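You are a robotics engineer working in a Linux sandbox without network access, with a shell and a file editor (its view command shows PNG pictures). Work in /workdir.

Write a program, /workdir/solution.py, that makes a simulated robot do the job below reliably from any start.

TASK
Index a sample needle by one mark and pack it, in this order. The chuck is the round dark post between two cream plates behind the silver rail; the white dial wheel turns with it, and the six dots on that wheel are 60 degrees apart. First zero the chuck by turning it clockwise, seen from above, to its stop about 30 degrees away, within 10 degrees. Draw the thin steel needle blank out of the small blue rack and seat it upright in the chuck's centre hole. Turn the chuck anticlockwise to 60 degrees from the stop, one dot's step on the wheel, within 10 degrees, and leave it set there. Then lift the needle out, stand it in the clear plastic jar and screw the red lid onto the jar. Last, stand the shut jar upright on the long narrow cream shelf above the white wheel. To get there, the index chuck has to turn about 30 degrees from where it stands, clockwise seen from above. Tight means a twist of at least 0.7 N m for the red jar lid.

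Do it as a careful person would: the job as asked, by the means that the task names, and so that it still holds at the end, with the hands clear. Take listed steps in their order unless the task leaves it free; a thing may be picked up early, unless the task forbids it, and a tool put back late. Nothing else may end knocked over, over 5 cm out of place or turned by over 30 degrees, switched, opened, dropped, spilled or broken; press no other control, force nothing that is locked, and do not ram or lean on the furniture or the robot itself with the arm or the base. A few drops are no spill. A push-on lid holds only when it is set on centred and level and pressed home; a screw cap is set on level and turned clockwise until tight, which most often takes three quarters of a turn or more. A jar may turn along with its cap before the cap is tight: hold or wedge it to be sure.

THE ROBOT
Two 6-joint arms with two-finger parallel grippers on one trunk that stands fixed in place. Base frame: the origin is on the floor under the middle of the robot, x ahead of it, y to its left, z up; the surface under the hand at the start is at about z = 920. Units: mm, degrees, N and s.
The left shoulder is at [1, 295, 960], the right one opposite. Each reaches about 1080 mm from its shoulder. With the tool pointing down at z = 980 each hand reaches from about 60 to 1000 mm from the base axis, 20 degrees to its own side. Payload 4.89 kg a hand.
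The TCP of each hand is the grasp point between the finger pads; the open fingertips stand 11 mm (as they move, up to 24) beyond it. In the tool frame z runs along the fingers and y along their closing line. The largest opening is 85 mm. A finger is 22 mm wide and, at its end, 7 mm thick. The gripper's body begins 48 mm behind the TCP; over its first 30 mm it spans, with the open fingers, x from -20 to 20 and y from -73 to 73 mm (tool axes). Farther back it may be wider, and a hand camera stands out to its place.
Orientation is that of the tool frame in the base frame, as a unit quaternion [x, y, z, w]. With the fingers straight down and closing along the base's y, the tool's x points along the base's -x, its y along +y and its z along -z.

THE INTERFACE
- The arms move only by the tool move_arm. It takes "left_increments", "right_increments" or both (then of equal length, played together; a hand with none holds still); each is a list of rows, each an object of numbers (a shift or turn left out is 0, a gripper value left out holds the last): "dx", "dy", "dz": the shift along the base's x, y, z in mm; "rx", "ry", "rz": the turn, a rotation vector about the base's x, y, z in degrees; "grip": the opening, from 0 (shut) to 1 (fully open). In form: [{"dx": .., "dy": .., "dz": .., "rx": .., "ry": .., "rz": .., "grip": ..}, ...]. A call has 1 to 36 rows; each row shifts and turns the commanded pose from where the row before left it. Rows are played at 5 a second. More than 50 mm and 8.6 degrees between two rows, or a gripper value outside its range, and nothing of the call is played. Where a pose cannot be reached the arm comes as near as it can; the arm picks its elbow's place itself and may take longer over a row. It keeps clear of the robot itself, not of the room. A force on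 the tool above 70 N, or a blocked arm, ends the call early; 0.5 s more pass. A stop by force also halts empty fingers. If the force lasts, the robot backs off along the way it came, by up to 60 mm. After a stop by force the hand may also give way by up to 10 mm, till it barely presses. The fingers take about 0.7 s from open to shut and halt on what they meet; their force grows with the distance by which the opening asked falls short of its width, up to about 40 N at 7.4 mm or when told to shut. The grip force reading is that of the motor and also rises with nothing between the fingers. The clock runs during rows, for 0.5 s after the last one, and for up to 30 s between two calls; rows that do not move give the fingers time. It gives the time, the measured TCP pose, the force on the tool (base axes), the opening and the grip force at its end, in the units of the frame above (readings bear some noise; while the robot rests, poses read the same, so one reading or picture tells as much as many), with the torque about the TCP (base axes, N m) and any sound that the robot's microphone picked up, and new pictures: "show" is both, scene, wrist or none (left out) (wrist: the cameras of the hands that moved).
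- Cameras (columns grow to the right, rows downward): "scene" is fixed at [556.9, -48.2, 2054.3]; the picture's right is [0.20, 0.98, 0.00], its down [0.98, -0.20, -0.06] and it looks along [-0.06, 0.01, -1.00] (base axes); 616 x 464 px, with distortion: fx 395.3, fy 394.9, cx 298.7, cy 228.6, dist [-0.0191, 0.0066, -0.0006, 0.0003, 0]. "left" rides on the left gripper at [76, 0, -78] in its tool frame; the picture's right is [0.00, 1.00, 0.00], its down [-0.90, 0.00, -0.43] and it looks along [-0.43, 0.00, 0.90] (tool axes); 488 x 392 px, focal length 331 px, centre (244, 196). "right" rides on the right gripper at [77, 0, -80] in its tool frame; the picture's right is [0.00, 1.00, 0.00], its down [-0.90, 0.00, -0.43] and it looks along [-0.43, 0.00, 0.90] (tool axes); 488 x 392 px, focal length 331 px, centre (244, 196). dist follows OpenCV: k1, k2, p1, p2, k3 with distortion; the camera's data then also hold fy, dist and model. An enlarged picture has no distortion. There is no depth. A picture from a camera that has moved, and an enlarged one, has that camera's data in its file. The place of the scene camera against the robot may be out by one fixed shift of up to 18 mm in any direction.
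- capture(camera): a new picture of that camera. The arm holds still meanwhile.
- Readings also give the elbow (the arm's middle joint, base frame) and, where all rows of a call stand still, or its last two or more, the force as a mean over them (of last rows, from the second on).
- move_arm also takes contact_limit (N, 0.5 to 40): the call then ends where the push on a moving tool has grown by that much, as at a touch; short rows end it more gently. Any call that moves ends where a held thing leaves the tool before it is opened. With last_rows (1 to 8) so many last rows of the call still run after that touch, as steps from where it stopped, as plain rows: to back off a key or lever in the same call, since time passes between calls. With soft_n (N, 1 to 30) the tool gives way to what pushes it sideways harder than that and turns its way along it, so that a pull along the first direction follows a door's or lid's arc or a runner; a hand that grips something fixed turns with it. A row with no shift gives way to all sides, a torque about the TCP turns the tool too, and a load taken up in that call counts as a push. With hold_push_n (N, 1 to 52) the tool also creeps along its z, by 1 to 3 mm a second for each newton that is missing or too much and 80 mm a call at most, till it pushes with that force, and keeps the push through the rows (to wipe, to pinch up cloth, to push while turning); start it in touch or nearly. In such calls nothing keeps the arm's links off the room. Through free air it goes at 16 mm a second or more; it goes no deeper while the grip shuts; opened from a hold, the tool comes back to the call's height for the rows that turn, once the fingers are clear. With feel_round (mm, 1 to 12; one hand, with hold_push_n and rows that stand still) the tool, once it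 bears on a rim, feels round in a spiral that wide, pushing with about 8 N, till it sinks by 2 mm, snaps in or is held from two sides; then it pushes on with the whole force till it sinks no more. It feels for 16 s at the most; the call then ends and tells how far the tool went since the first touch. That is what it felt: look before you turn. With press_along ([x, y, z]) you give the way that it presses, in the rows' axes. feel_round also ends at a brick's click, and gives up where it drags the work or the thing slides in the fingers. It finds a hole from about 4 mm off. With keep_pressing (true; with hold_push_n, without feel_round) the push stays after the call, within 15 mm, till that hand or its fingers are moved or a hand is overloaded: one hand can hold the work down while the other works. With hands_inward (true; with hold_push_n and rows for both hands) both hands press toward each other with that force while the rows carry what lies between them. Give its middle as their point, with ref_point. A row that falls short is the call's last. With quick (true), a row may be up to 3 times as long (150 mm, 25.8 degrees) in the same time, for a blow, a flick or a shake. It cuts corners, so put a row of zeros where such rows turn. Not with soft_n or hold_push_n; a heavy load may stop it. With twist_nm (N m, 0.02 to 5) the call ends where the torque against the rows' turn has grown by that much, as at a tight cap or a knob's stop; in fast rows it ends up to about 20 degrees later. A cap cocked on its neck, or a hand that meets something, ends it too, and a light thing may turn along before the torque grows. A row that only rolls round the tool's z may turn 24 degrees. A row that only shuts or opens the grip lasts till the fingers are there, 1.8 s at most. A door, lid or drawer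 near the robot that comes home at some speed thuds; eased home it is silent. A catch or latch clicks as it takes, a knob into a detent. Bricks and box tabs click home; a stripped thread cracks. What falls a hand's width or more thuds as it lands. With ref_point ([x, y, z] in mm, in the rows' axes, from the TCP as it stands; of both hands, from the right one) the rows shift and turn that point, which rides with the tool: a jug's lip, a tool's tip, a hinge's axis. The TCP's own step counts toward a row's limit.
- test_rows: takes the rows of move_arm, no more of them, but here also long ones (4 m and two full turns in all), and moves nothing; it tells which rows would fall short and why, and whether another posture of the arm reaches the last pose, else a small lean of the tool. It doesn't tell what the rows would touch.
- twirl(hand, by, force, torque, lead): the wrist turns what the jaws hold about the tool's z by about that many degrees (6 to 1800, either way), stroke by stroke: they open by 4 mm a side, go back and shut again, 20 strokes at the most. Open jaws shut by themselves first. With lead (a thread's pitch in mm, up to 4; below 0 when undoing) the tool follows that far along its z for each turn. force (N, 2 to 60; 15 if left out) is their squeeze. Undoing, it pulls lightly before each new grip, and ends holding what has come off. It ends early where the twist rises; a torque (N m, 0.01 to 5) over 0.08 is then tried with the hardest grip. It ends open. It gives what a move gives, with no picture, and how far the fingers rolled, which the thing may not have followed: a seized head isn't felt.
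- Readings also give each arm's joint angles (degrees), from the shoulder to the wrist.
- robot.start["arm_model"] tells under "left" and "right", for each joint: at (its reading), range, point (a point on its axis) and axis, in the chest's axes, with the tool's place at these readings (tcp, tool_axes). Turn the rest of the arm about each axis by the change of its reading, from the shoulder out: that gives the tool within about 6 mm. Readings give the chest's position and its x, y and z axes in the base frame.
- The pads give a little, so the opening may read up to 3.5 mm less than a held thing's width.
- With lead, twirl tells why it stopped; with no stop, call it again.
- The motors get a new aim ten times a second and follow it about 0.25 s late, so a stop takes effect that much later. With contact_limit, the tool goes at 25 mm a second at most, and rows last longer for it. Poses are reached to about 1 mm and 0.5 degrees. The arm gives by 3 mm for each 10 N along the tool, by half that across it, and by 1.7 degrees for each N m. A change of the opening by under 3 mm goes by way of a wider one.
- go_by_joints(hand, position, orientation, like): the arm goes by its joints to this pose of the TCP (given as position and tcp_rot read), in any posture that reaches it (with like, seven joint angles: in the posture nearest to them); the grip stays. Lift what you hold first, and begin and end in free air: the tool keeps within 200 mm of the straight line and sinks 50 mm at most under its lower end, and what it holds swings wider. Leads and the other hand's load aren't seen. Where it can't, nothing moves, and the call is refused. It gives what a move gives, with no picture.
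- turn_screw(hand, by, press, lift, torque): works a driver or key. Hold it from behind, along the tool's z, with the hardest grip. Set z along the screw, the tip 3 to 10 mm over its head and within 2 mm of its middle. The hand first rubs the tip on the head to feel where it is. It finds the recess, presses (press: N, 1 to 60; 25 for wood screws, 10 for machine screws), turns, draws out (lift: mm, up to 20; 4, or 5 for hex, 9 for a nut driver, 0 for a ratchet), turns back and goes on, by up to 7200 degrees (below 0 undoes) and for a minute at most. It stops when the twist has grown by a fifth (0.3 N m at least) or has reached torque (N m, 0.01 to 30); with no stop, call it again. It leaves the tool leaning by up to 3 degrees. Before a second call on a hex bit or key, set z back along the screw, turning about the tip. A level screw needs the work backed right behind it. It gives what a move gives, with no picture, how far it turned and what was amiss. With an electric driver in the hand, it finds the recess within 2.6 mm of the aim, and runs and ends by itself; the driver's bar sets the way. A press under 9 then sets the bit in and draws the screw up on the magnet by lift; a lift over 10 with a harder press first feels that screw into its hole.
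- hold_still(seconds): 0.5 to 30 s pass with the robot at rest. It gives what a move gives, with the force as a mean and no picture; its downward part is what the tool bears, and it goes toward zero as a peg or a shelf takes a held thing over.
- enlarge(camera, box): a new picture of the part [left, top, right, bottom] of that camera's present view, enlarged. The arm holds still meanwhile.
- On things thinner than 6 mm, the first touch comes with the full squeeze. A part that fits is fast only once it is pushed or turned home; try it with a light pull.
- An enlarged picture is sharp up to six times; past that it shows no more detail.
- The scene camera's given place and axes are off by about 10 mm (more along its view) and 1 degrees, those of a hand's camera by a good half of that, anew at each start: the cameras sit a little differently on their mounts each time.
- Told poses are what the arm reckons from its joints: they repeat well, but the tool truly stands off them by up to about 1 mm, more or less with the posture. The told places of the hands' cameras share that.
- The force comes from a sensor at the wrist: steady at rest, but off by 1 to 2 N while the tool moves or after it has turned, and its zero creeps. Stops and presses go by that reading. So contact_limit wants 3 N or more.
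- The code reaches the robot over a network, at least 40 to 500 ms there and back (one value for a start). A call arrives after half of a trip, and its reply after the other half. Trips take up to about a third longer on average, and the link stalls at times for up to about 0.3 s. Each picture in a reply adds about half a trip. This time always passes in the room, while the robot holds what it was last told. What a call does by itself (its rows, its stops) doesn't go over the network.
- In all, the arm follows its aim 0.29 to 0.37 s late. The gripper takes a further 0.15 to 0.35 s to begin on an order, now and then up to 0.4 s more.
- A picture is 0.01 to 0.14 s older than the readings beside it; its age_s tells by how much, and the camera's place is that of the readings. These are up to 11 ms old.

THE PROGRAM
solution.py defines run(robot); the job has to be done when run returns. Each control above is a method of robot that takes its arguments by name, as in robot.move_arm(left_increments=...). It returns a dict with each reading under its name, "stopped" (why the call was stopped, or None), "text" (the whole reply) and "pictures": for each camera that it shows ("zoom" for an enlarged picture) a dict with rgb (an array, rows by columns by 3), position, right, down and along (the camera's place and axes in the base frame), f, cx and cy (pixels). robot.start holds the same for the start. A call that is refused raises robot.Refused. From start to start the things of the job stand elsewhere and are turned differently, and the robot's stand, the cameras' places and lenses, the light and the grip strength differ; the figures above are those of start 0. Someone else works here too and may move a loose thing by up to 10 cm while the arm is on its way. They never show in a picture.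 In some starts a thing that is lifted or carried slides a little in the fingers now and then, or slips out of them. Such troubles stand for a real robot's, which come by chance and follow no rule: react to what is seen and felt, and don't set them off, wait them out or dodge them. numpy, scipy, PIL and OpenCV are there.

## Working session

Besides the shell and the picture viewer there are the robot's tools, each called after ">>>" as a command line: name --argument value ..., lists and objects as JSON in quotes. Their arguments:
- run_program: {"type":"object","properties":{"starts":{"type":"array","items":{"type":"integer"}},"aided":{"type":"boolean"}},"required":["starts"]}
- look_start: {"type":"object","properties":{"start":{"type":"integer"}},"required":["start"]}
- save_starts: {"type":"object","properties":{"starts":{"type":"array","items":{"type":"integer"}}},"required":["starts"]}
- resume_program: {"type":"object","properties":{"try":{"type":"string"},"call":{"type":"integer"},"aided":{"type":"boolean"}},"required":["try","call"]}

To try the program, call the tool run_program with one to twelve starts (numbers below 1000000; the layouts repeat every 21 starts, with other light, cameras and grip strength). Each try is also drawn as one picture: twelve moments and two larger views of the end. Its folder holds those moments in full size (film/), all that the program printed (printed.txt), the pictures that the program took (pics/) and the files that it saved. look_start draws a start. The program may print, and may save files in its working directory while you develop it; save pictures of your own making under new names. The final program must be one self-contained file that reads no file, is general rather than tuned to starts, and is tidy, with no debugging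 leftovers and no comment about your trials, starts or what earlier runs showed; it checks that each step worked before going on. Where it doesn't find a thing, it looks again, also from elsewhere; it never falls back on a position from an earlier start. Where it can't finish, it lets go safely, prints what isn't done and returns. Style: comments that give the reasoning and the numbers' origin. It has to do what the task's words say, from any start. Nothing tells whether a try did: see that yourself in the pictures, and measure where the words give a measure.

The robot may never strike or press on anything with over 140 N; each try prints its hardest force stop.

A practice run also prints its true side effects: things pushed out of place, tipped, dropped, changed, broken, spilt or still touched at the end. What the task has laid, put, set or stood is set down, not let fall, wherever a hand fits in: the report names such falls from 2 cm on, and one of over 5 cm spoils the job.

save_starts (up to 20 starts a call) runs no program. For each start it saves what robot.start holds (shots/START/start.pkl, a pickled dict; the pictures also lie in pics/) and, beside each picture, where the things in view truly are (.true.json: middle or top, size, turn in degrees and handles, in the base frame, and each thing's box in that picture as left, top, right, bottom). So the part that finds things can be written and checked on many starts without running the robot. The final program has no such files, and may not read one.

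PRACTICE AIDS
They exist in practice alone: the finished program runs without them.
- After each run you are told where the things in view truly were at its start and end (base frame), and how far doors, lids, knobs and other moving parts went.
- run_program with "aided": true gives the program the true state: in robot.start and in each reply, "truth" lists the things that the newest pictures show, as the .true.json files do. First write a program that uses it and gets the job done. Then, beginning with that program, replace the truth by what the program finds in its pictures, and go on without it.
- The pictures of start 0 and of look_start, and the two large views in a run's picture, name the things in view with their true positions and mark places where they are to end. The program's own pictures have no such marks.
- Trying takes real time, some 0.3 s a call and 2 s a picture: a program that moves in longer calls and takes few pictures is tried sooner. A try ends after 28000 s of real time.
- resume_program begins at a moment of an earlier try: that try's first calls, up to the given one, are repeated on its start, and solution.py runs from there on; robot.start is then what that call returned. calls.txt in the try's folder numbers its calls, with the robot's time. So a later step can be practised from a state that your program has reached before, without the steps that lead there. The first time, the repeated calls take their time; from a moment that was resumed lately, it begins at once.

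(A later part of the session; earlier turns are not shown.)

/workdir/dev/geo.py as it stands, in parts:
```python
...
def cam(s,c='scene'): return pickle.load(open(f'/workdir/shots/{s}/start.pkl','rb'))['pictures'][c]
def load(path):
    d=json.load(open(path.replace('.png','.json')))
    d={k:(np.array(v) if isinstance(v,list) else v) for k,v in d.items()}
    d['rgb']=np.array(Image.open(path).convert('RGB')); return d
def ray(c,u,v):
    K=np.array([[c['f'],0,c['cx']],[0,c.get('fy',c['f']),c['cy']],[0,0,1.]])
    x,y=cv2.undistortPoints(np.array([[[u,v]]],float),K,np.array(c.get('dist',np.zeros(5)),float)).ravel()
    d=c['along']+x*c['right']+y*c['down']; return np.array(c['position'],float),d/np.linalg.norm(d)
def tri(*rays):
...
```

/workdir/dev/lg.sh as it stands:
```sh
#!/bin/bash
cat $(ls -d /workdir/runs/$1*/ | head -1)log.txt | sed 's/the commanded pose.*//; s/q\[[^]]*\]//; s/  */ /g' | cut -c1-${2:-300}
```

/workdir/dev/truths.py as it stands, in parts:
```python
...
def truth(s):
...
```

>>> resume_program --try "007_start4" --call 28 --aided true

```text
start 4: the program ran to its end; ended at 87 s after 17 calls; force stops 0; side effects: needle jar is still touched; needle jar/cap is still touched; picture: runs/008_start4/film.png
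truly, at the start (base frame, mm): index chuck middle [685.0, -133.0, 1006.0], turned to 30.0 degrees (shut 0.0, open 240.0); needle blank middle [366.0, 183.0, 986.0], turned -90.0 degrees; index chuck bore top [685.0, -133.0, 1000.0], turned -60.0 degrees; needle jar middle [430.0, -11.0, 994.0], turned -74.0 degrees; narrow feed shelf top [800.0, 10.0, 1078.0], turned -90.0 degrees; blue needle rack middle [400.0, 185.0, 942.0], turned 0.0 degrees; red jar lid middle [380.0, -150.0, 927.0], turned -90.0 degrees; banded card pack middle [402.0, 345.0, 957.0], turned -90.0 degrees; needle pallet middle [711.0, -322.0, 1196.0], turned -90.0 degrees; card holder middle [400.0, 345.0, 950.0], turned -90.0 degrees; white index wheel middle [654.0, 68.0, 975.0], turned to 30.0 degrees (shut 0.0, open 240.0); needle pallet middle [710.0, -321.0, 1176.0], turned -90.0 degrees; needle pallet middle [711.0, -323.0, 1155.0], turned -89.0 degrees; needle pallet middle [710.0, -322.0, 1135.0], turned -90.0 degrees; needle pallet middle [711.0, -321.0, 1114.0], turned -91.0 degrees
truly, at the end (base frame, mm): index chuck middle [685.0, -133.0, 1006.0], turned to 30.0 degrees (shut 0.0, open 240.0); needle blank middle [438.0, -14.0, 983.0], turned -97.0 degrees; index chuck bore top [685.0, -133.0, 1000.0], turned -60.0 degrees; needle jar middle [429.0, -11.0, 994.0], turned -78.0 degrees; narrow feed shelf top [800.0, 10.0, 1078.0], turned -90.0 degrees; red jar lid middle [429.0, -11.0, 1064.0], turned 124.0 degrees; blue needle rack middle [400.0, 183.0, 942.0], turned 2.0 degrees; white index wheel middle [654.0, 68.0, 975.0], turned to 30.0 degrees (shut 0.0, open 240.0); banded card pack middle [402.0, 345.0, 957.0], turned -90.0 degrees; card holder middle [400.0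, 345.0, 950.0], turned -90.0 degrees; needle pallet middle [710.0, -321.0, 1053.0], turned -90.0 degrees; needle pallet middle [711.0, -322.0, 1073.0], turned -90.0 degrees; needle pallet middle [710.0, -323.0, 1094.0], turned -90.0 degrees; needle pallet middle [711.0, -321.0, 1114.0], turned -91.0 degrees; needle pallet middle [711.0, -323.0, 1033.0], turned -90.0 degrees; needle pallet middle [710.0, -322.0, 1135.0], turned -90.0 degrees
truly, parts that move: index chuck turns from 0 (shut) to 240 (open) degrees: 30 at the start, 30 to 30 on the way, 30 at the end; white index wheel turns from 0 (shut) to 240 (open) degrees: 30 at the start, 30 to 30 on the way, 30 at the end
```

```bash
/workdir/dev/lg.sh 008
```

```text
 [([431.0, -10.0, 994.0], 0, -74.0, 920.0), ([429.0, -11.0, 1076.0], 0, 30.0, 1068.0)] L [-0.9 1.2 9.3] [0.72 1.09 0.08]
[109] 60.9 r feel p[ 431.3 -10.1 1084.5] F[ 0.3 -0.5 0.9] M[ 0.02 0.07 -0.01] o50.8 g32.9 stopped in row 4 (right hand): it sank and bears again, or is held from two sides; 
 [([431.0, -10.0, 994.0], 0, -74.0, 920.0), ([431.0, -10.0, 1067.0], 0, 30.0, 1059.0)] L [-0.1 -0.1 8.9] [0.65 1.1 0.15]
[114] 62.7 r turn p[ 431.1 -10. 1083.9] F[-0.9 -0.7 8.7] M[-0.12 0.1 0.03] o50.8 g32.5 
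 [([431.0, -10.0, 994.0], 0, -74.0, 920.0), ([431.0, -10.0, 1066.0], 0, -9.0, 1059.0)] L [0.3 1.4 8.9] [ 0.66 1.05 -0.02]
[120] 64.6 r turn p[ 431.3 -10.2 1083.4] F[-0.5 0. 7.9] M[-0.24 0.14 0.01] o50.8 g32.8 
 [([431.0, -10.0, 994.0], 0, -74.0, 920.0), ([431.0, -10.0, 1066.0], 0, -49.0, 1058.0)] L [0. 1. 8.7] [0.69 1.03 0.05]
[125] 66.4 r turn p[ 431.3 -10.4 1082.9] F[-1. 1.1 7. ] M[-0.41 0.08 -0.03] o50.8 g32.6 
 [([431.0, -10.0, 994.0], 0, -74.0, 920.0), ([431.0, -10.0, 1066.0], 0, -90.0, 1058.0)] L [0.7 1.2 9.2] [0.73 1.13 0.07]
[131] 68.2 r turn p[ 431.2 -10.4 1082.4] F[0.3 0.9 8.4] M[-0.51 0.27 -0.08] o50.8 g33.1 
 [([431.0, -10.0, 994.0], 0, -74.0, 920.0), ([431.0, -10.0, 1065.0], 0, -129.0, 1058.0)] L [1.1 2.1 8.8] [0.73 0.96 0.07]
[137] 70.1 r turn p[ 431.1 -10.3 1082.1] F[-2.1 0.8 7. ] M[-0.67 0.35 -0.07] o50.8 g32.5 
 [([431.0, -10.0, 994.0], 0, -74.0, 920.0), ([431.0, -10.0, 1065.0], 0, -169.0, 1057.0)] L [1.3 2.3 9.3] [0.71 1.09 0.06]
[142] 71.9 r turn p[ 431.1 -10.3 1081.6] F[-0.6 2.1 6.5] M[-0.58 0.16 -0.11] o50.8 g33.0 
 [([431.0, -10.0, 994.0], 0, -74.0, 920.0), ([431.0, -10.0, 1064.0], 0, 151.0, 1057.0)] L [1.4 1.9 8.8] [0.66 1.04 0.09]
[145] 73.2 r turn p[ 431.3 -10.2 1081.4] F[-1.3 1.7 8.9] M[-0.55 0.37 0.81] o50.8 g33.1 {'right hand out of reach, approached as far as the arm can': 'row 3 (row 3: joint 6 at its end (1 is at the shoulder); short by 0.0 mm and 8.0 degrees)'}
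 [([431.0, -10.0, 994.0], 0, -75.0, 920.0), ([431.0, -10.0, 1064.0], 0, 130.0, 1056.0)] L [2.7 3.5 9.1] [ 0.73 1.11 -0.81]
[150] 75.5 r grip62 p[ 431.1 -10.5 1081.6] F[ 1.9 3.7 -2.7] M[-0.55 0.16 -0.15] o61.6 g0.1 
[157] 78.3 r back p[ 431.4 -9.8 1077.2] F[ 0.9 1.2 -0.7] M[-0.19 0.11 -0.05] o61.6 g0.1 
[160] 79.9 r grip0 p[ 431.5 -10. 1077.4] F[ 1.2 0.6 -1. ] M[-0.14 0.1 -0.06] o50.8 g33.0 
 [([431.0, -10.0, 994.0], 0, -74.0, 920.0), ([431.0, -10.0, 1064.0], 0, 132.0, 1057.0)] L [-0.5 0.5 9.9] [0.73 1.09 0.11]
[164] 81.1 r turn p[ 432.2 -9.3 1077.4] F[ 2.4 3.7 -0.7] M[-0.2 0.02 -0.99] o50.4 g31.4 stopped in row 3 (right hand): the torque grew by the amount asked; 
 [([430.0, -10.0, 994.0], 0, -74.0, 920.0), ([430.0, -11.0, 1064.0], 0, 129.0, 1057.0)] L [-2.2 -1.6 10. ] [0.92 1.02 0.98]
[168] 82.5 r more p[ 432.1 -9.6 1077.4] F[ 2.5 2.8 -1.1] M[-0.21 0.01 -0.34] o50.4 g31.4 
 [([430.0, -11.0, 994.0], 0, -75.0, 920.0), ([430.0, -11.0, 1064.0], 0, 128.0, 1057.0)] L [-2.2 -1.4 9.5] [0.91 0.96 0.38]
[172] 84.0 r more p[ 431.8 -10.2 1077.4] F[ 2.4 2.3 -1.1] M[-0.27 0.07 0.45] o50.4 g32.0 
 [([430.0, -11.0, 994.0], 0, -77.0, 920.0), ([429.0, -11.0, 1064.0], 0, 126.0, 1057.0)] L [-2.2 -0.5 9.2] [ 0.82 0.95 -0.45]
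[175] 85.4 r more p[ 432. -10.2 1077.4] F[ 1. 1. -0.9] M[-0.21 0.06 1. ] o49.9 g31.5 
 [([430.0, -11.0, 994.0], 0, -78.0, 920.0), ([430.0, -11.0, 1064.0], 0, 125.0, 1057.0)] L [-0.2 1.1 9.2] [ 0.77 1.05 -0.99]
[179] 86.9 r more p[ 432.1 -10.2 1077.4] F[ 0.9 1.1 -1.2] M[-0.22 -0.03 1.08] o49.9 g30.3 
 [([429.0, -11.0, 994.0], 0, -78.0, 920.0), ([429.0, -11.0, 1064.0], 0, 124.0, 1057.0)] L [-0.8 1. 8.9] [ 0.74 1. -1.1 ]
```

```bash
cd /workdir/dev; cat > p1_vision.py <<'E'
"""Index a sample needle by one mark and pack it.

The right hand does the work, because only it reaches over the chuck with its fingers straight down.
The left hand holds the jar while the lid is screwed on. Every thing is measured from close by just
before it is gripped, since it may have been moved, and every step is checked by sight or by feel.

Units are mm, degrees, N and N m, in the base frame unless a comment says otherwise.
"""
import cv2
import numpy as np
from scipy.ndimage import gaussian_filter1d, maximum_filter
from scipy.optimize import least_squares
from scipy.spatial.transform import Rotation

# Sizes of the things, measured in the hand cameras' pictures and by touch.
BENCH = 920.0                      # height of the bench, from the robot's description
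CHUCK_TOP = BENCH + 119.0
BORE_RADIUS, BORE_DEPTH = 2.75, 40.0
SCREW_CIRCLE, SCREW_RADIUS = 18.0, 5.0     # three screws on the chuck's top show how it is turned
PLATE_TOP, PLATE_OFFSET = BENCH + 126.0, 57.0
RAIL_TOP = BENCH + 45.0
SHELF_TOP = BENCH + 158.0          # the shelf is 400 by 80
NEEDLE_LENGTH, NEEDLE_RADIUS = 120.0, 1.5
RACK_SIZE = np.array([100.0, 40.0, 45.0])
RACK_HOLES, RACK_DEPTH = (-35.0, -11.7, 11.7, 35.0), 39.0
JAR_RADIUS, JAR_HEIGHT, JAR_FLOOR = 30.0, 148.0, 4.0
RING_RADIUS, RING_THICKNESS, RING_HEIGHT = 25.5, 2.0, 130.0     # the red ring round the jar's neck
LID_RADIUS, LID_THICKNESS = 25.5, 15.0
LID_HEIGHT = 144.0                 # middle of the tight lid over the jar's foot

X, Y, Z = np.eye(3)


class Trouble(Exception):
    """A step did not go as it should."""


class Slipped(Trouble):
    """The thing in the hand has left it."""


# ---------------------------------------------------------------- geometry

def unit(vector):
    return vector / np.linalg.norm(vector)


def turn(axis, degrees):
    return Rotation.from_rotvec(np.asarray(axis) * degrees, degrees=True).as_matrix()


def swing(start, end):
    """The smallest rotation that takes one direction to another."""
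    return Rotation.align_vectors([unit(end)], [unit(start)])[0].as_matrix()


def heading(degrees):
    """Level unit vector(s), anticlockwise from the base's x."""
    angle = np.radians(degrees)
    return np.stack([np.cos(angle), np.sin(angle), np.zeros_like(angle)], axis=-1)


def bearing(vector):
    return np.degrees(np.arctan2(vector[1], vector[0]))


def wrap(degrees, period=360.0):
    return (degrees + period / 2) % period - period / 2


def at_height(point, z):
    return np.array([point[0], point[1], z])


def apart(a, b):
    """Distance seen from above."""
    return np.hypot(a[0] - b[0], a[1] - b[1])


def tool(yaw=0.0, lean=0.0, roll=0.0):
    """Tool axes: fingers down, then leaned to point toward `yaw`. With no roll the camera trails."""
    return turn(Z, yaw) @ turn(Y, -lean) @ np.diag([-1.0, 1.0, -1.0]) @ turn(Z, roll)


def level_grid(middle, reach, step, yaw=0.0):
    """A square of points in a level plane; the first index runs along `yaw`, the second to its left."""
    span = np.arange(-reach, reach + step / 2, step)
    return middle + span[:, None, None] * heading(yaw) + span[None, :, None] * heading(yaw + 90.0)


# ---------------------------------------------------------------- pictures

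class View:
    """A hand camera's picture. `mount` corrects the told camera: a shift and a turn in its own axes."""

    def __init__(self, picture, mount=(0.0,) * 6):
        told = np.column_stack([picture[name] for name in ("right", "down", "along")])
        self.picture = picture
        self.origin = picture["position"] + told @ mount[:3]
        self.axes = told @ turn(mount[3:], 1.0)
        self.focal, self.centre = picture["f"], np.array([picture["cx"], picture["cy"]])

    def project(self, points):
        local = (points - self.origin) @ self.axes
        return self.centre + self.focal * local[..., :2] / np.maximum(local[..., 2:], 1e-3)

    def on_level(self, pixel, z):
        """The point at height z that a pixel shows."""
        ray = self.axes @ np.append((pixel - self.centre) / self.focal, 1.0)
        return self.origin + ray * (z - self.origin[2]) / ray[2]

    def sample(self, image, points, outside=0.0):
        """The image's values at a two-way array of points. Pixel middles lie at half numbers."""
        pixels = np.clip(self.project(points) - 0.5, -9, 9999).astype(np.float32)
        return cv2.remap(image, pixels, None, cv2.INTER_LINEAR, borderValue=outside)

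    def colours(self):
        return cv2.split(cv2.GaussianBlur(np.asarray(self.picture["rgb"], np.float32), (0, 0), 0.7))

    def shade(self):
        """Log brightness, so that contrasts don't depend on the light; the 12 tames grain in the dark."""
        return np.log(sum(self.colours()) / 3 + 12)

    def paleness(self):
        """0 for the dark bench, which fills most of any picture, and 1 for the brightest things."""
        grey = sum(self.colours()) / 3
        dark, bright = np.percentile(grey, [40, 96])
        return np.clip((grey - dark) / max(bright - dark, 30), 0, 1).astype(np.float32)

    def redness(self):
        red, green, blue = self.colours()
        return np.clip((red - np.maximum(green, blue)) / (red + 30) / 0.3, 0, 1)

    def blueness(self):
        red, green, blue = self.colours()
        return (blue - (2 * red + green) / 3) / (blue + 30)


def band_mean(image, step, inner, outer):
    """For each cell of a plan, the mean between two radii round it."""
    size = int(outer / step) + 1
    radius = np.hypot(*np.mgrid[-size:size + 1, -size:size + 1]) * step
    kernel = ((radius >= inner) & (radius <= outer)).astype(np.float32)
    return cv2.filter2D(image, -1, kernel / kernel.sum())


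def patch_mean(image, step, offset, size):
    """For each cell of a plan, the mean over a rectangle that lies `offset` from it."""
    blurred = cv2.blur(image, tuple(int(side / step) | 1 for side in size[::-1]))
    return np.roll(blurred, [-round(part / step) for part in offset], (0, 1))


def peak(score):
    return np.unravel_index(np.argmax(score), score.shape)


def peaks(score, spacing, count):
    cells = np.argwhere(score == maximum_filter(score, spacing))
    return [tuple(cell) for cell in cells[np.argsort(-score[tuple(cells.T)])[:count]]]


def falling_edge(view, image, middle, inner, outer):
    """On 72 spokes from `middle`: where the image falls most steeply, and by how much."""
    radii = np.linspace(inner, outer, 61)
    spokes = middle + heading(np.arange(0.0, 360, 5))[:, None] * radii[:, None]
    fall = -gaussian_filter1d(view.sample(image, spokes, np.nan), 2.0, axis=1, order=1, mode="nearest")
    fall = np.nan_to_num(fall)
    return spokes[np.arange(72), fall.argmax(axis=1)], fall.max(axis=1)


def find_shelf(view):
    """Middle of the shelf's top and the machine's yaw: a pale 400 by 80 strip with dark round it."""
    pale, step, best = view.paleness(), 2.0, (0.45, None)
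    for yaw in np.arange(-20.0, 20.5, 1.0):
        grid = level_grid(view.on_level(view.centre, SHELF_TOP), 420, step, yaw)
        plan = view.sample(pale, grid)
        # The far edge is sharp. The near one runs into the shelf's front face, so that band lies farther off.
        score = (0.6 * patch_mean(plan, step, (0, 0), (76, 390)) + 0.4 * patch_mean(plan, step, (34, 0), (10, 390))
                 - 0.5 * patch_mean(plan, step, (46, 0), (10, 390)) - 0.3 * patch_mean(plan, step, (-74, 0), (10, 390))
                 - 0.1 * sum(patch_mean(plan, step, (0, end), (70, 12)) for end in (-212, 212)))
        if score.max() > best[0]:
            best = score.max(), (grid[peak(score)], yaw)
    return best[1]


def find_plate_pairs(view, yaw):
    """Likely places of the chuck, best first: between two pale bars 70 long that end side by side."""
    step = 2.0
    grid = level_grid(view.on_level(view.centre, PLATE_TOP), 400, step, yaw)
    plan = view.sample(view.paleness(), grid)
    bars = [patch_mean(plan, step, (0, side * PLATE_OFFSET), (66, 10))
            - 0.4 * patch_mean(plan, step, (46, side * PLATE_OFFSET), (14, 10))
            - 0.4 * patch_mean(plan, step, (0, side * (PLATE_OFFSET + 36)), (66, 10))
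            - 0.3 * patch_mean(plan, step, (-45, 0), (14, 40)) for side in (-1, 1)]
    return [at_height(grid[cell], CHUCK_TOP) for cell in peaks(np.minimum(*bars), 31, 3)]


def find_rail(view, chuck, yaw):
    """Middle of the silver rail in front of the chuck."""
    line = at_height(chuck, RAIL_TOP) - np.arange(70.0, 160.0)[:, None] * heading(yaw)
    across = np.arange(-30.0, 31.0, 5.0)[:, None] * heading(yaw + 90)
    pale = view.sample(view.paleness(), line[:, None] + across).mean(axis=1)
    return line[np.argmax(np.convolve(pale, np.hanning(70), "same"))]


def read_screws(view, bore):
    """The screws' bearing from the bore (it repeats every 120), and how well the weakest stands out."""
    bearings, spokes, shade = np.arange(360.0), heading(np.arange(0.0, 360, 15)), view.shade()
    heads = (bore + SCREW_CIRCLE * heading(bearings))[:, None]
    inside, outside, beyond = (view.sample(shade, heads + spokes * (SCREW_RADIUS + d)) for d in (-0.8, 0.8, 2.4))
    # A head has an edge all round it and plain metal beyond; the root keeps one glint from counting much.
    edge = (np.sqrt(abs(inside - outside)) - np.sqrt(abs(outside - beyond))).mean(axis=1)
    edge = gaussian_filter1d(edge, 2.0, mode="wrap").reshape(3, 120)
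    best = edge.sum(axis=0).argmax()
    return float(best), edge[:, best].min()


def find_bore(view, near, reach):
    """The chuck's hole: a black spot with three screws round it."""
    step, shade = 0.4, view.shade()
    grid = level_grid(near, reach + 6, step)
    plan = view.sample(shade, grid, float(np.median(shade)))
    spot = band_mean(plan, step, BORE_RADIUS + 0.8, BORE_RADIUS + 2.4) - band_mean(plan, step, 0, BORE_RADIUS - 0.5)
    best = (0.08, None)
    for cell in peaks(spot, 15, 12):
        rim, _ = falling_edge(view, -shade, grid[cell], 1.2, 4.4)
        fit = least_squares(lambda p: np.hypot(*(rim[:, :2] - p[:2]).T) - p[2], [*grid[cell][:2], BORE_RADIUS],
                            loss="cauchy", f_scale=0.15)
        bore = at_height(fit.x, near[2])
        clarity = read_screws(view, bore)[1]
        if abs(fit.x[2] - BORE_RADIUS) < 0.7 and np.median(abs(fit.fun)) < 0.25 and clarity > best[0]:
            best = clarity, bore
    return best[1]


def fit_mount(sights):
    """The camera's true seat on the hand, and the bore, from (picture, pixel of the bore) pairs.

    Each term is divided by its expected error: the mount's as the robot's description gives it,
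    1 mm for the chuck's height and 0.3 mm for the told pose of the hand.
    """
    def misfit(guess):
        mount, bore = guess[:6], guess[6:]
        terms = [mount[:3] / 4.0, mount[3:] / 0.4, [bore[2] - CHUCK_TOP]]
        for picture, pixel in sights:
            view = View(picture, mount)
            terms.append((view.project(bore) - pixel) * np.linalg.norm(bore - view.origin) / view.focal / 0.3)
        return np.concatenate(terms)

    picture, pixel = sights[-1]
    fit = least_squares(misfit, np.append(np.zeros(6), View(picture).on_level(pixel, CHUCK_TOP)))
    return fit.x[:6], fit.x[6:], 0.3 * abs(fit.fun[7:]).max()


def find_red_round(view, near, reach, radius, thickness, hollow):
    """Middle of a level red disc or ring whose middle is at the height of `near`."""
    step, red = 1.0, view.redness()
    grid = level_grid(near, reach + radius + 12, step)
    plan = view.sample(red, grid)
    if hollow:
        score = band_mean(plan, step, radius - 3, radius) - np.maximum(
            band_mean(plan, step, radius - 9, radius - 5), band_mean(plan, step, radius + 2, radius + 6))
    else:
        score = band_mean(plan, step, 0, radius) - band_mean(plan, step, radius + 3, radius + 10)
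    for cell in peaks(score, 21, 3):
        if score[cell] < (0.2 if hollow else 0.45):
            break
        rim, fall = falling_edge(view, red, grid[cell], radius - 5, radius + 4 + thickness / 2)
        rim = rim[fall > 0.2 * np.percentile(fall, 80)]

        def misfit(guess):
            # The outline is that of the upper or the lower edge, each as the camera sees it on this level.
            gaps = []
            for rise in (-thickness / 2, thickness / 2):
                scale = 1 / (1 - rise / (view.origin[2] - near[2]))
                seen = view.origin[:2] + (guess[:2] - view.origin[:2]) * scale
                gaps.append(np.hypot(*(rim[:, :2] - seen).T) - guess[2] * scale)
            return np.minimum(*gaps)

        fit = least_squares(misfit, [*grid[cell][:2], radius], loss="cauchy", f_scale=0.4)
        if np.sum(abs(fit.fun) < 1.0) >= 42 and abs(fit.x[2] - radius) < 2.0:
            return at_height(fit.x, near[2])
    return None


def find_open_jar(view, near, reach):
    """The jar's foot. The clear plastic hardly shows, so it is found by the red ring on its neck."""
    ring = find_red_round(view, at_height(near, BENCH + RING_HEIGHT), reach, RING_RADIUS, RING_THICKNESS, True)
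    return None if ring is None else at_height(ring, BENCH)


def find_shut_jar(view, near, reach):
    lid = find_red_round(view, at_height(near, BENCH + LID_HEIGHT), reach, LID_RADIUS, LID_THICKNESS, False)
    return None if lid is None else at_height(lid, BENCH)


def find_lid(view, near, reach):
    lid = find_red_round(view, at_height(near, BENCH + LID_THICKNESS / 2), reach, LID_RADIUS, LID_THICKNESS, False)
    return None if lid is None else at_height(lid, BENCH)


def find_rack(view, near, reach):
    """(x, y, yaw) of the rack: a box of its size is fitted to the outline of a blue patch."""
    blue = cv2.morphologyEx((view.blueness() > 0.27).astype(np.uint8), cv2.MORPH_CLOSE, np.ones((5, 5)))
    # Opening takes off the needle, which mirrors the rack's blue.
    blue = cv2.morphologyEx(blue, cv2.MORPH_OPEN, cv2.getStructuringElement(cv2.MORPH_ELLIPSE, (7, 7)))
    corners = np.array([[x, y, z] for x in (-0.5, 0.5) for y in (-0.5, 0.5) for z in (0, 1)]) * RACK_SIZE
    ways = heading(np.arange(0.0, 360, 7.5))[:, :2].T
    outlines = cv2.findContours(blue, cv2.RETR_EXTERNAL, cv2.CHAIN_APPROX_NONE)[0]
    for outline in sorted(outlines, key=cv2.contourArea, reverse=True)[:4]:
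        pixels = outline[:, 0] + 0.5
        first = view.on_level(pixels.mean(axis=0), BENCH + RACK_SIZE[2] / 2)
        if apart(first, near) > reach:
            continue
        extent = (pixels @ ways).max(axis=0) + 0.5
        per_pixel = np.linalg.norm(first - view.origin) / view.focal

        def misfit(pose):
            seen = view.project(at_height(pose, BENCH) + corners @ turn(Z, pose[2]).T)
            return ((seen @ ways).max(axis=0) - extent) * per_pixel

        fit = min((least_squares(misfit, [*first[:2], yaw], loss="soft_l1") for yaw in (-60, 0, 60)),
                  key=lambda result: result.cost)
        if np.mean(abs(fit.fun)) < 2.5:
            return np.array([*fit.x[:2], wrap(fit.x[2], 180)])
    return None


def trace_needle(view, start, end, start_play, end_play):
    """Look for the needle near a line, as two edges 3 mm apart that keep straight.

    Gives the two ends, shifted across the line of sight onto the needle, and how well it stands out.
    Bare steel mirrors its surroundings, so edges of either sign count.
    """
    step, rows = 0.1, 60
    across = unit(np.cross(end - start, start - view.origin))
    half = int((max(start_play, end_play) + 4) / step)
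    along = np.linspace(0, 1, rows)
    strip = start + along[:, None, None] * (end - start) + (np.arange(-half, half + 1) * step)[:, None] * across
    slope = gaussian_filter1d(view.sample(view.shade(), strip, np.nan), 1.2, axis=1, order=1)
    edge = np.sqrt(abs(np.nan_to_num(slope)) / step)
    width = round(NEEDLE_RADIUS / step)
    pair = np.minimum(np.roll(edge, width, axis=1), np.roll(edge, -width, axis=1))
    firsts, lasts = (np.arange(-int(play / step), int(play / step) + 1) for play in (start_play, end_play))
    cells = np.rint(firsts[:, None, None] * (1 - along) + lasts[:, None] * along).astype(int) + half
    score = np.minimum(pair, 0.9)[np.arange(rows), cells].mean(axis=2)
    i, j = peak(score)
    return start + firsts[i] * step * across, end + lasts[j] * step * across, score[i, j] - np.median(score)
E
cat > tv1.py <<'E'
from p1_vision import *
import geo,truths,time,glob
np.set_printoptions(precision=1,suppress=True,linewidth=200)
t0=time.time()
for s in range(21):
    T=truths.truth(s);out=[]
    for c in ('left','right'):
        v=View(geo.cam(s,c));near=v.on_level(v.centre-[0,60],950)
        for n,f in (('needle jar',find_open_jar),('red jar lid',find_lid),('blue needle rack',find_rack)):
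            r=f(v,near,330);t=np.array(T[n]['centre'] if n in T else [380,-150,0]);t[2]=0 if 'rack' in n else 920
            out.append('-' if r is None else str((r-t).round().astype(int)[:3 if 'rack' in n else 2]))
    print(s,*out)
print(time.time()-t0)
for f in ['005_start12/pics/008','005_start12/pics/011','005_start12/pics/013','005_start12/pics/026','003_start12/pics/006','003_start12/pics/010']:
    v=View(geo.load(f'/workdir/runs/{f}_zoom.png'));b=find_bore(v,np.array([690,-125,1039.]),40);print(b,b is not None and read_screws(v,b))
C=np.array([684.3,-133.8,1038])
for f in ['042','045','065','068','071']:
    v=View(geo.load(f'/workdir/runs/006_start12/pics/{f}_zoom.png'),np.array([.8,-1.6,.34,-.08,.46,-.31]));print(read_screws(v,C),trace_needle(v,C+Z*4,C+Z*68,3,9))
for f in ['008','011']:
    v=View(geo.load(f'/workdir/runs/005_start12/pics/{f}_zoom.png'),np.array([.8,-1.6,.34,-.08,.46,-.31]));print('none',trace_needle(v,C+Z*4,C+Z*68,3,9))
for f in ['031','034','036']:
    v=View(geo.load(f'/workdir/runs/005_start12/pics/{f}_zoom.png'),np.array([.8,-1.6,.34,-.08,.46,-.31]))
    for h in RACK_HOLES[:2]:
        C=np.array([400+h,113,965]);print(f,trace_needle(v,C+Z*4,C+Z*68,4,10))
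v=View(geo.load(f'/workdir/runs/005_start12/pics/032_right.png'),np.array([.8,-1.6,.34,-.08,.46,-.31]));print(find_rack(v,C,200),[v.on_level(np.array([u-1317,w])/.9,965) for u,w in [(1436,122.5),(1466.5,117.5),(1497.5,112.5),(1528.5,107)]])
E
python3 tv1.py
```

```text
0 [7 3] - [ 8 -2  0] [ 4 -8] [ 4 -3] -
1 [-4 -3] - [-5  6 -1] [-2  0] - -
2 [ 3 -2] [1 0] [ 1 -3  0] [4 1] - -
3 [-1 -3] - [-2  2 -1] - - -
4 [1 0] - [-3  5  0] [10 14] - -
5 [  6 -10] - [ 2  1 -1] [ 4 12] - -
6 [ 5 -7] - [-1 -1 -1] [5 0] - -
7 - [7 4] [5 0 0] [7 4] - -
8 [ 5 -3] - - [  1 -15] - [  5 -20   1]
9 [ 3 -5] - [ 3 -5  0] [ -2 -21] [ -1 -13] -
10 [1 7] [ 2 11] [1 2 0] [-13  -1] - -
11 - - [-4  6  0] [4 1] - -
12 [-3  9] [-4 14] [-4  9 -1] [ 3 -4] - [ 3 -5  0]
13 [ 5 -2] [3 2] [ 2 -4  1] [ 5 -6] - -
14 [ 4 -1] - [3 0 0] - [ 7 -6] -
15 [4 4] - [ 6  0 -1] [-12   0] - -
16 [4 3] - [ 4 14 -2] [-10   4] - -
17 [ 1 -1] - [-2  0  0] [11 -2] - [10 -4  1]
18 [ 0 -4] - [-1 -2 -1] [3 7] - -
19 [ 2 -4] - [ 0 -3  0] [-4 -7] - -
20 [-3  1] [-4  4] - [ 7 -4] - -
8.785751819610596
[ 682.3 -135.2 1039. ] (59.0, np.float32(0.45311394))
[ 684.7 -136.4 1039. ] (59.0, np.float32(0.29743484))
[ 683.7 -135.4 1039. ] (59.0, np.float32(0.2461131))
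[ 682.8 -134.9 1039. ] (29.0, np.float32(0.36741367))
[ 681.  -125.9 1039. ] (59.0, np.float32(0.23753928))
[ 688.8 -129.5 1039. ] (60.0, np.float32(0.422847))
(30.0, np.float32(0.23381205)) (array([ 684.3, -134.9, 1042. ]), array([ 684.3, -137.5, 1106. ]), np.float32(0.42490512))
(30.0, np.float32(0.235479)) (array([ 684.4, -133.8, 1042. ]), array([ 685.5, -133.6, 1106. ]), np.float32(0.46590698))
(90.0, np.float32(0.493439)) (array([ 685.3, -133.3, 1042. ]), array([ 688.4, -131.8, 1106. ]), np.float32(0.38294518))
(90.0, np.float32(0.26563478)) (array([ 685.1, -133.4, 1042. ]), array([ 687.6, -131.9, 1106. ]), np.float32(0.5856838))
(90.0, np.float32(0.19175431)) (array([ 684.3, -133.7, 1042. ]), array([ 684.3, -133.5, 1106. ]), np.float32(0.36903018))
none (array([ 686. , -133.3, 1042. ]), array([ 686.4, -133.2, 1106. ]), np.float32(0.05970601))
none (array([ 684.3, -133.3, 1042. ]), array([ 684.3, -135.7, 1106. ]), np.float32(0.0214485))
031 (array([365.2, 110. , 969. ]), array([ 365.3,  108.2, 1033. ]), np.float32(0.7036435))
031 (array([388.3, 113. , 969. ]), array([ 388.4,  111.5, 1033. ]), np.float32(0.07351471))
034 (array([366.2, 112.7, 969. ]), array([ 369.4,  111.8, 1033. ]), np.float32(0.458862))
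034 (array([388.4, 112.9, 969. ]), array([ 380.4,  118.9, 1033. ]), np.float32(0.038123228))
036 (array([365. , 110.6, 969. ]), array([ 365.1,  108.5, 1033. ]), np.float32(0.72107005))
036 (array([388.4, 109.3, 969. ]), array([ 388.4,  107.9, 1033. ]), np.float32(0.5915925))
[399.2 111.6  -0.2] [array([435., 111., 965.]), array([411. , 111.2, 965. ]), array([387. , 111.3, 965. ]), array([363.2, 111.2, 965. ])]
```

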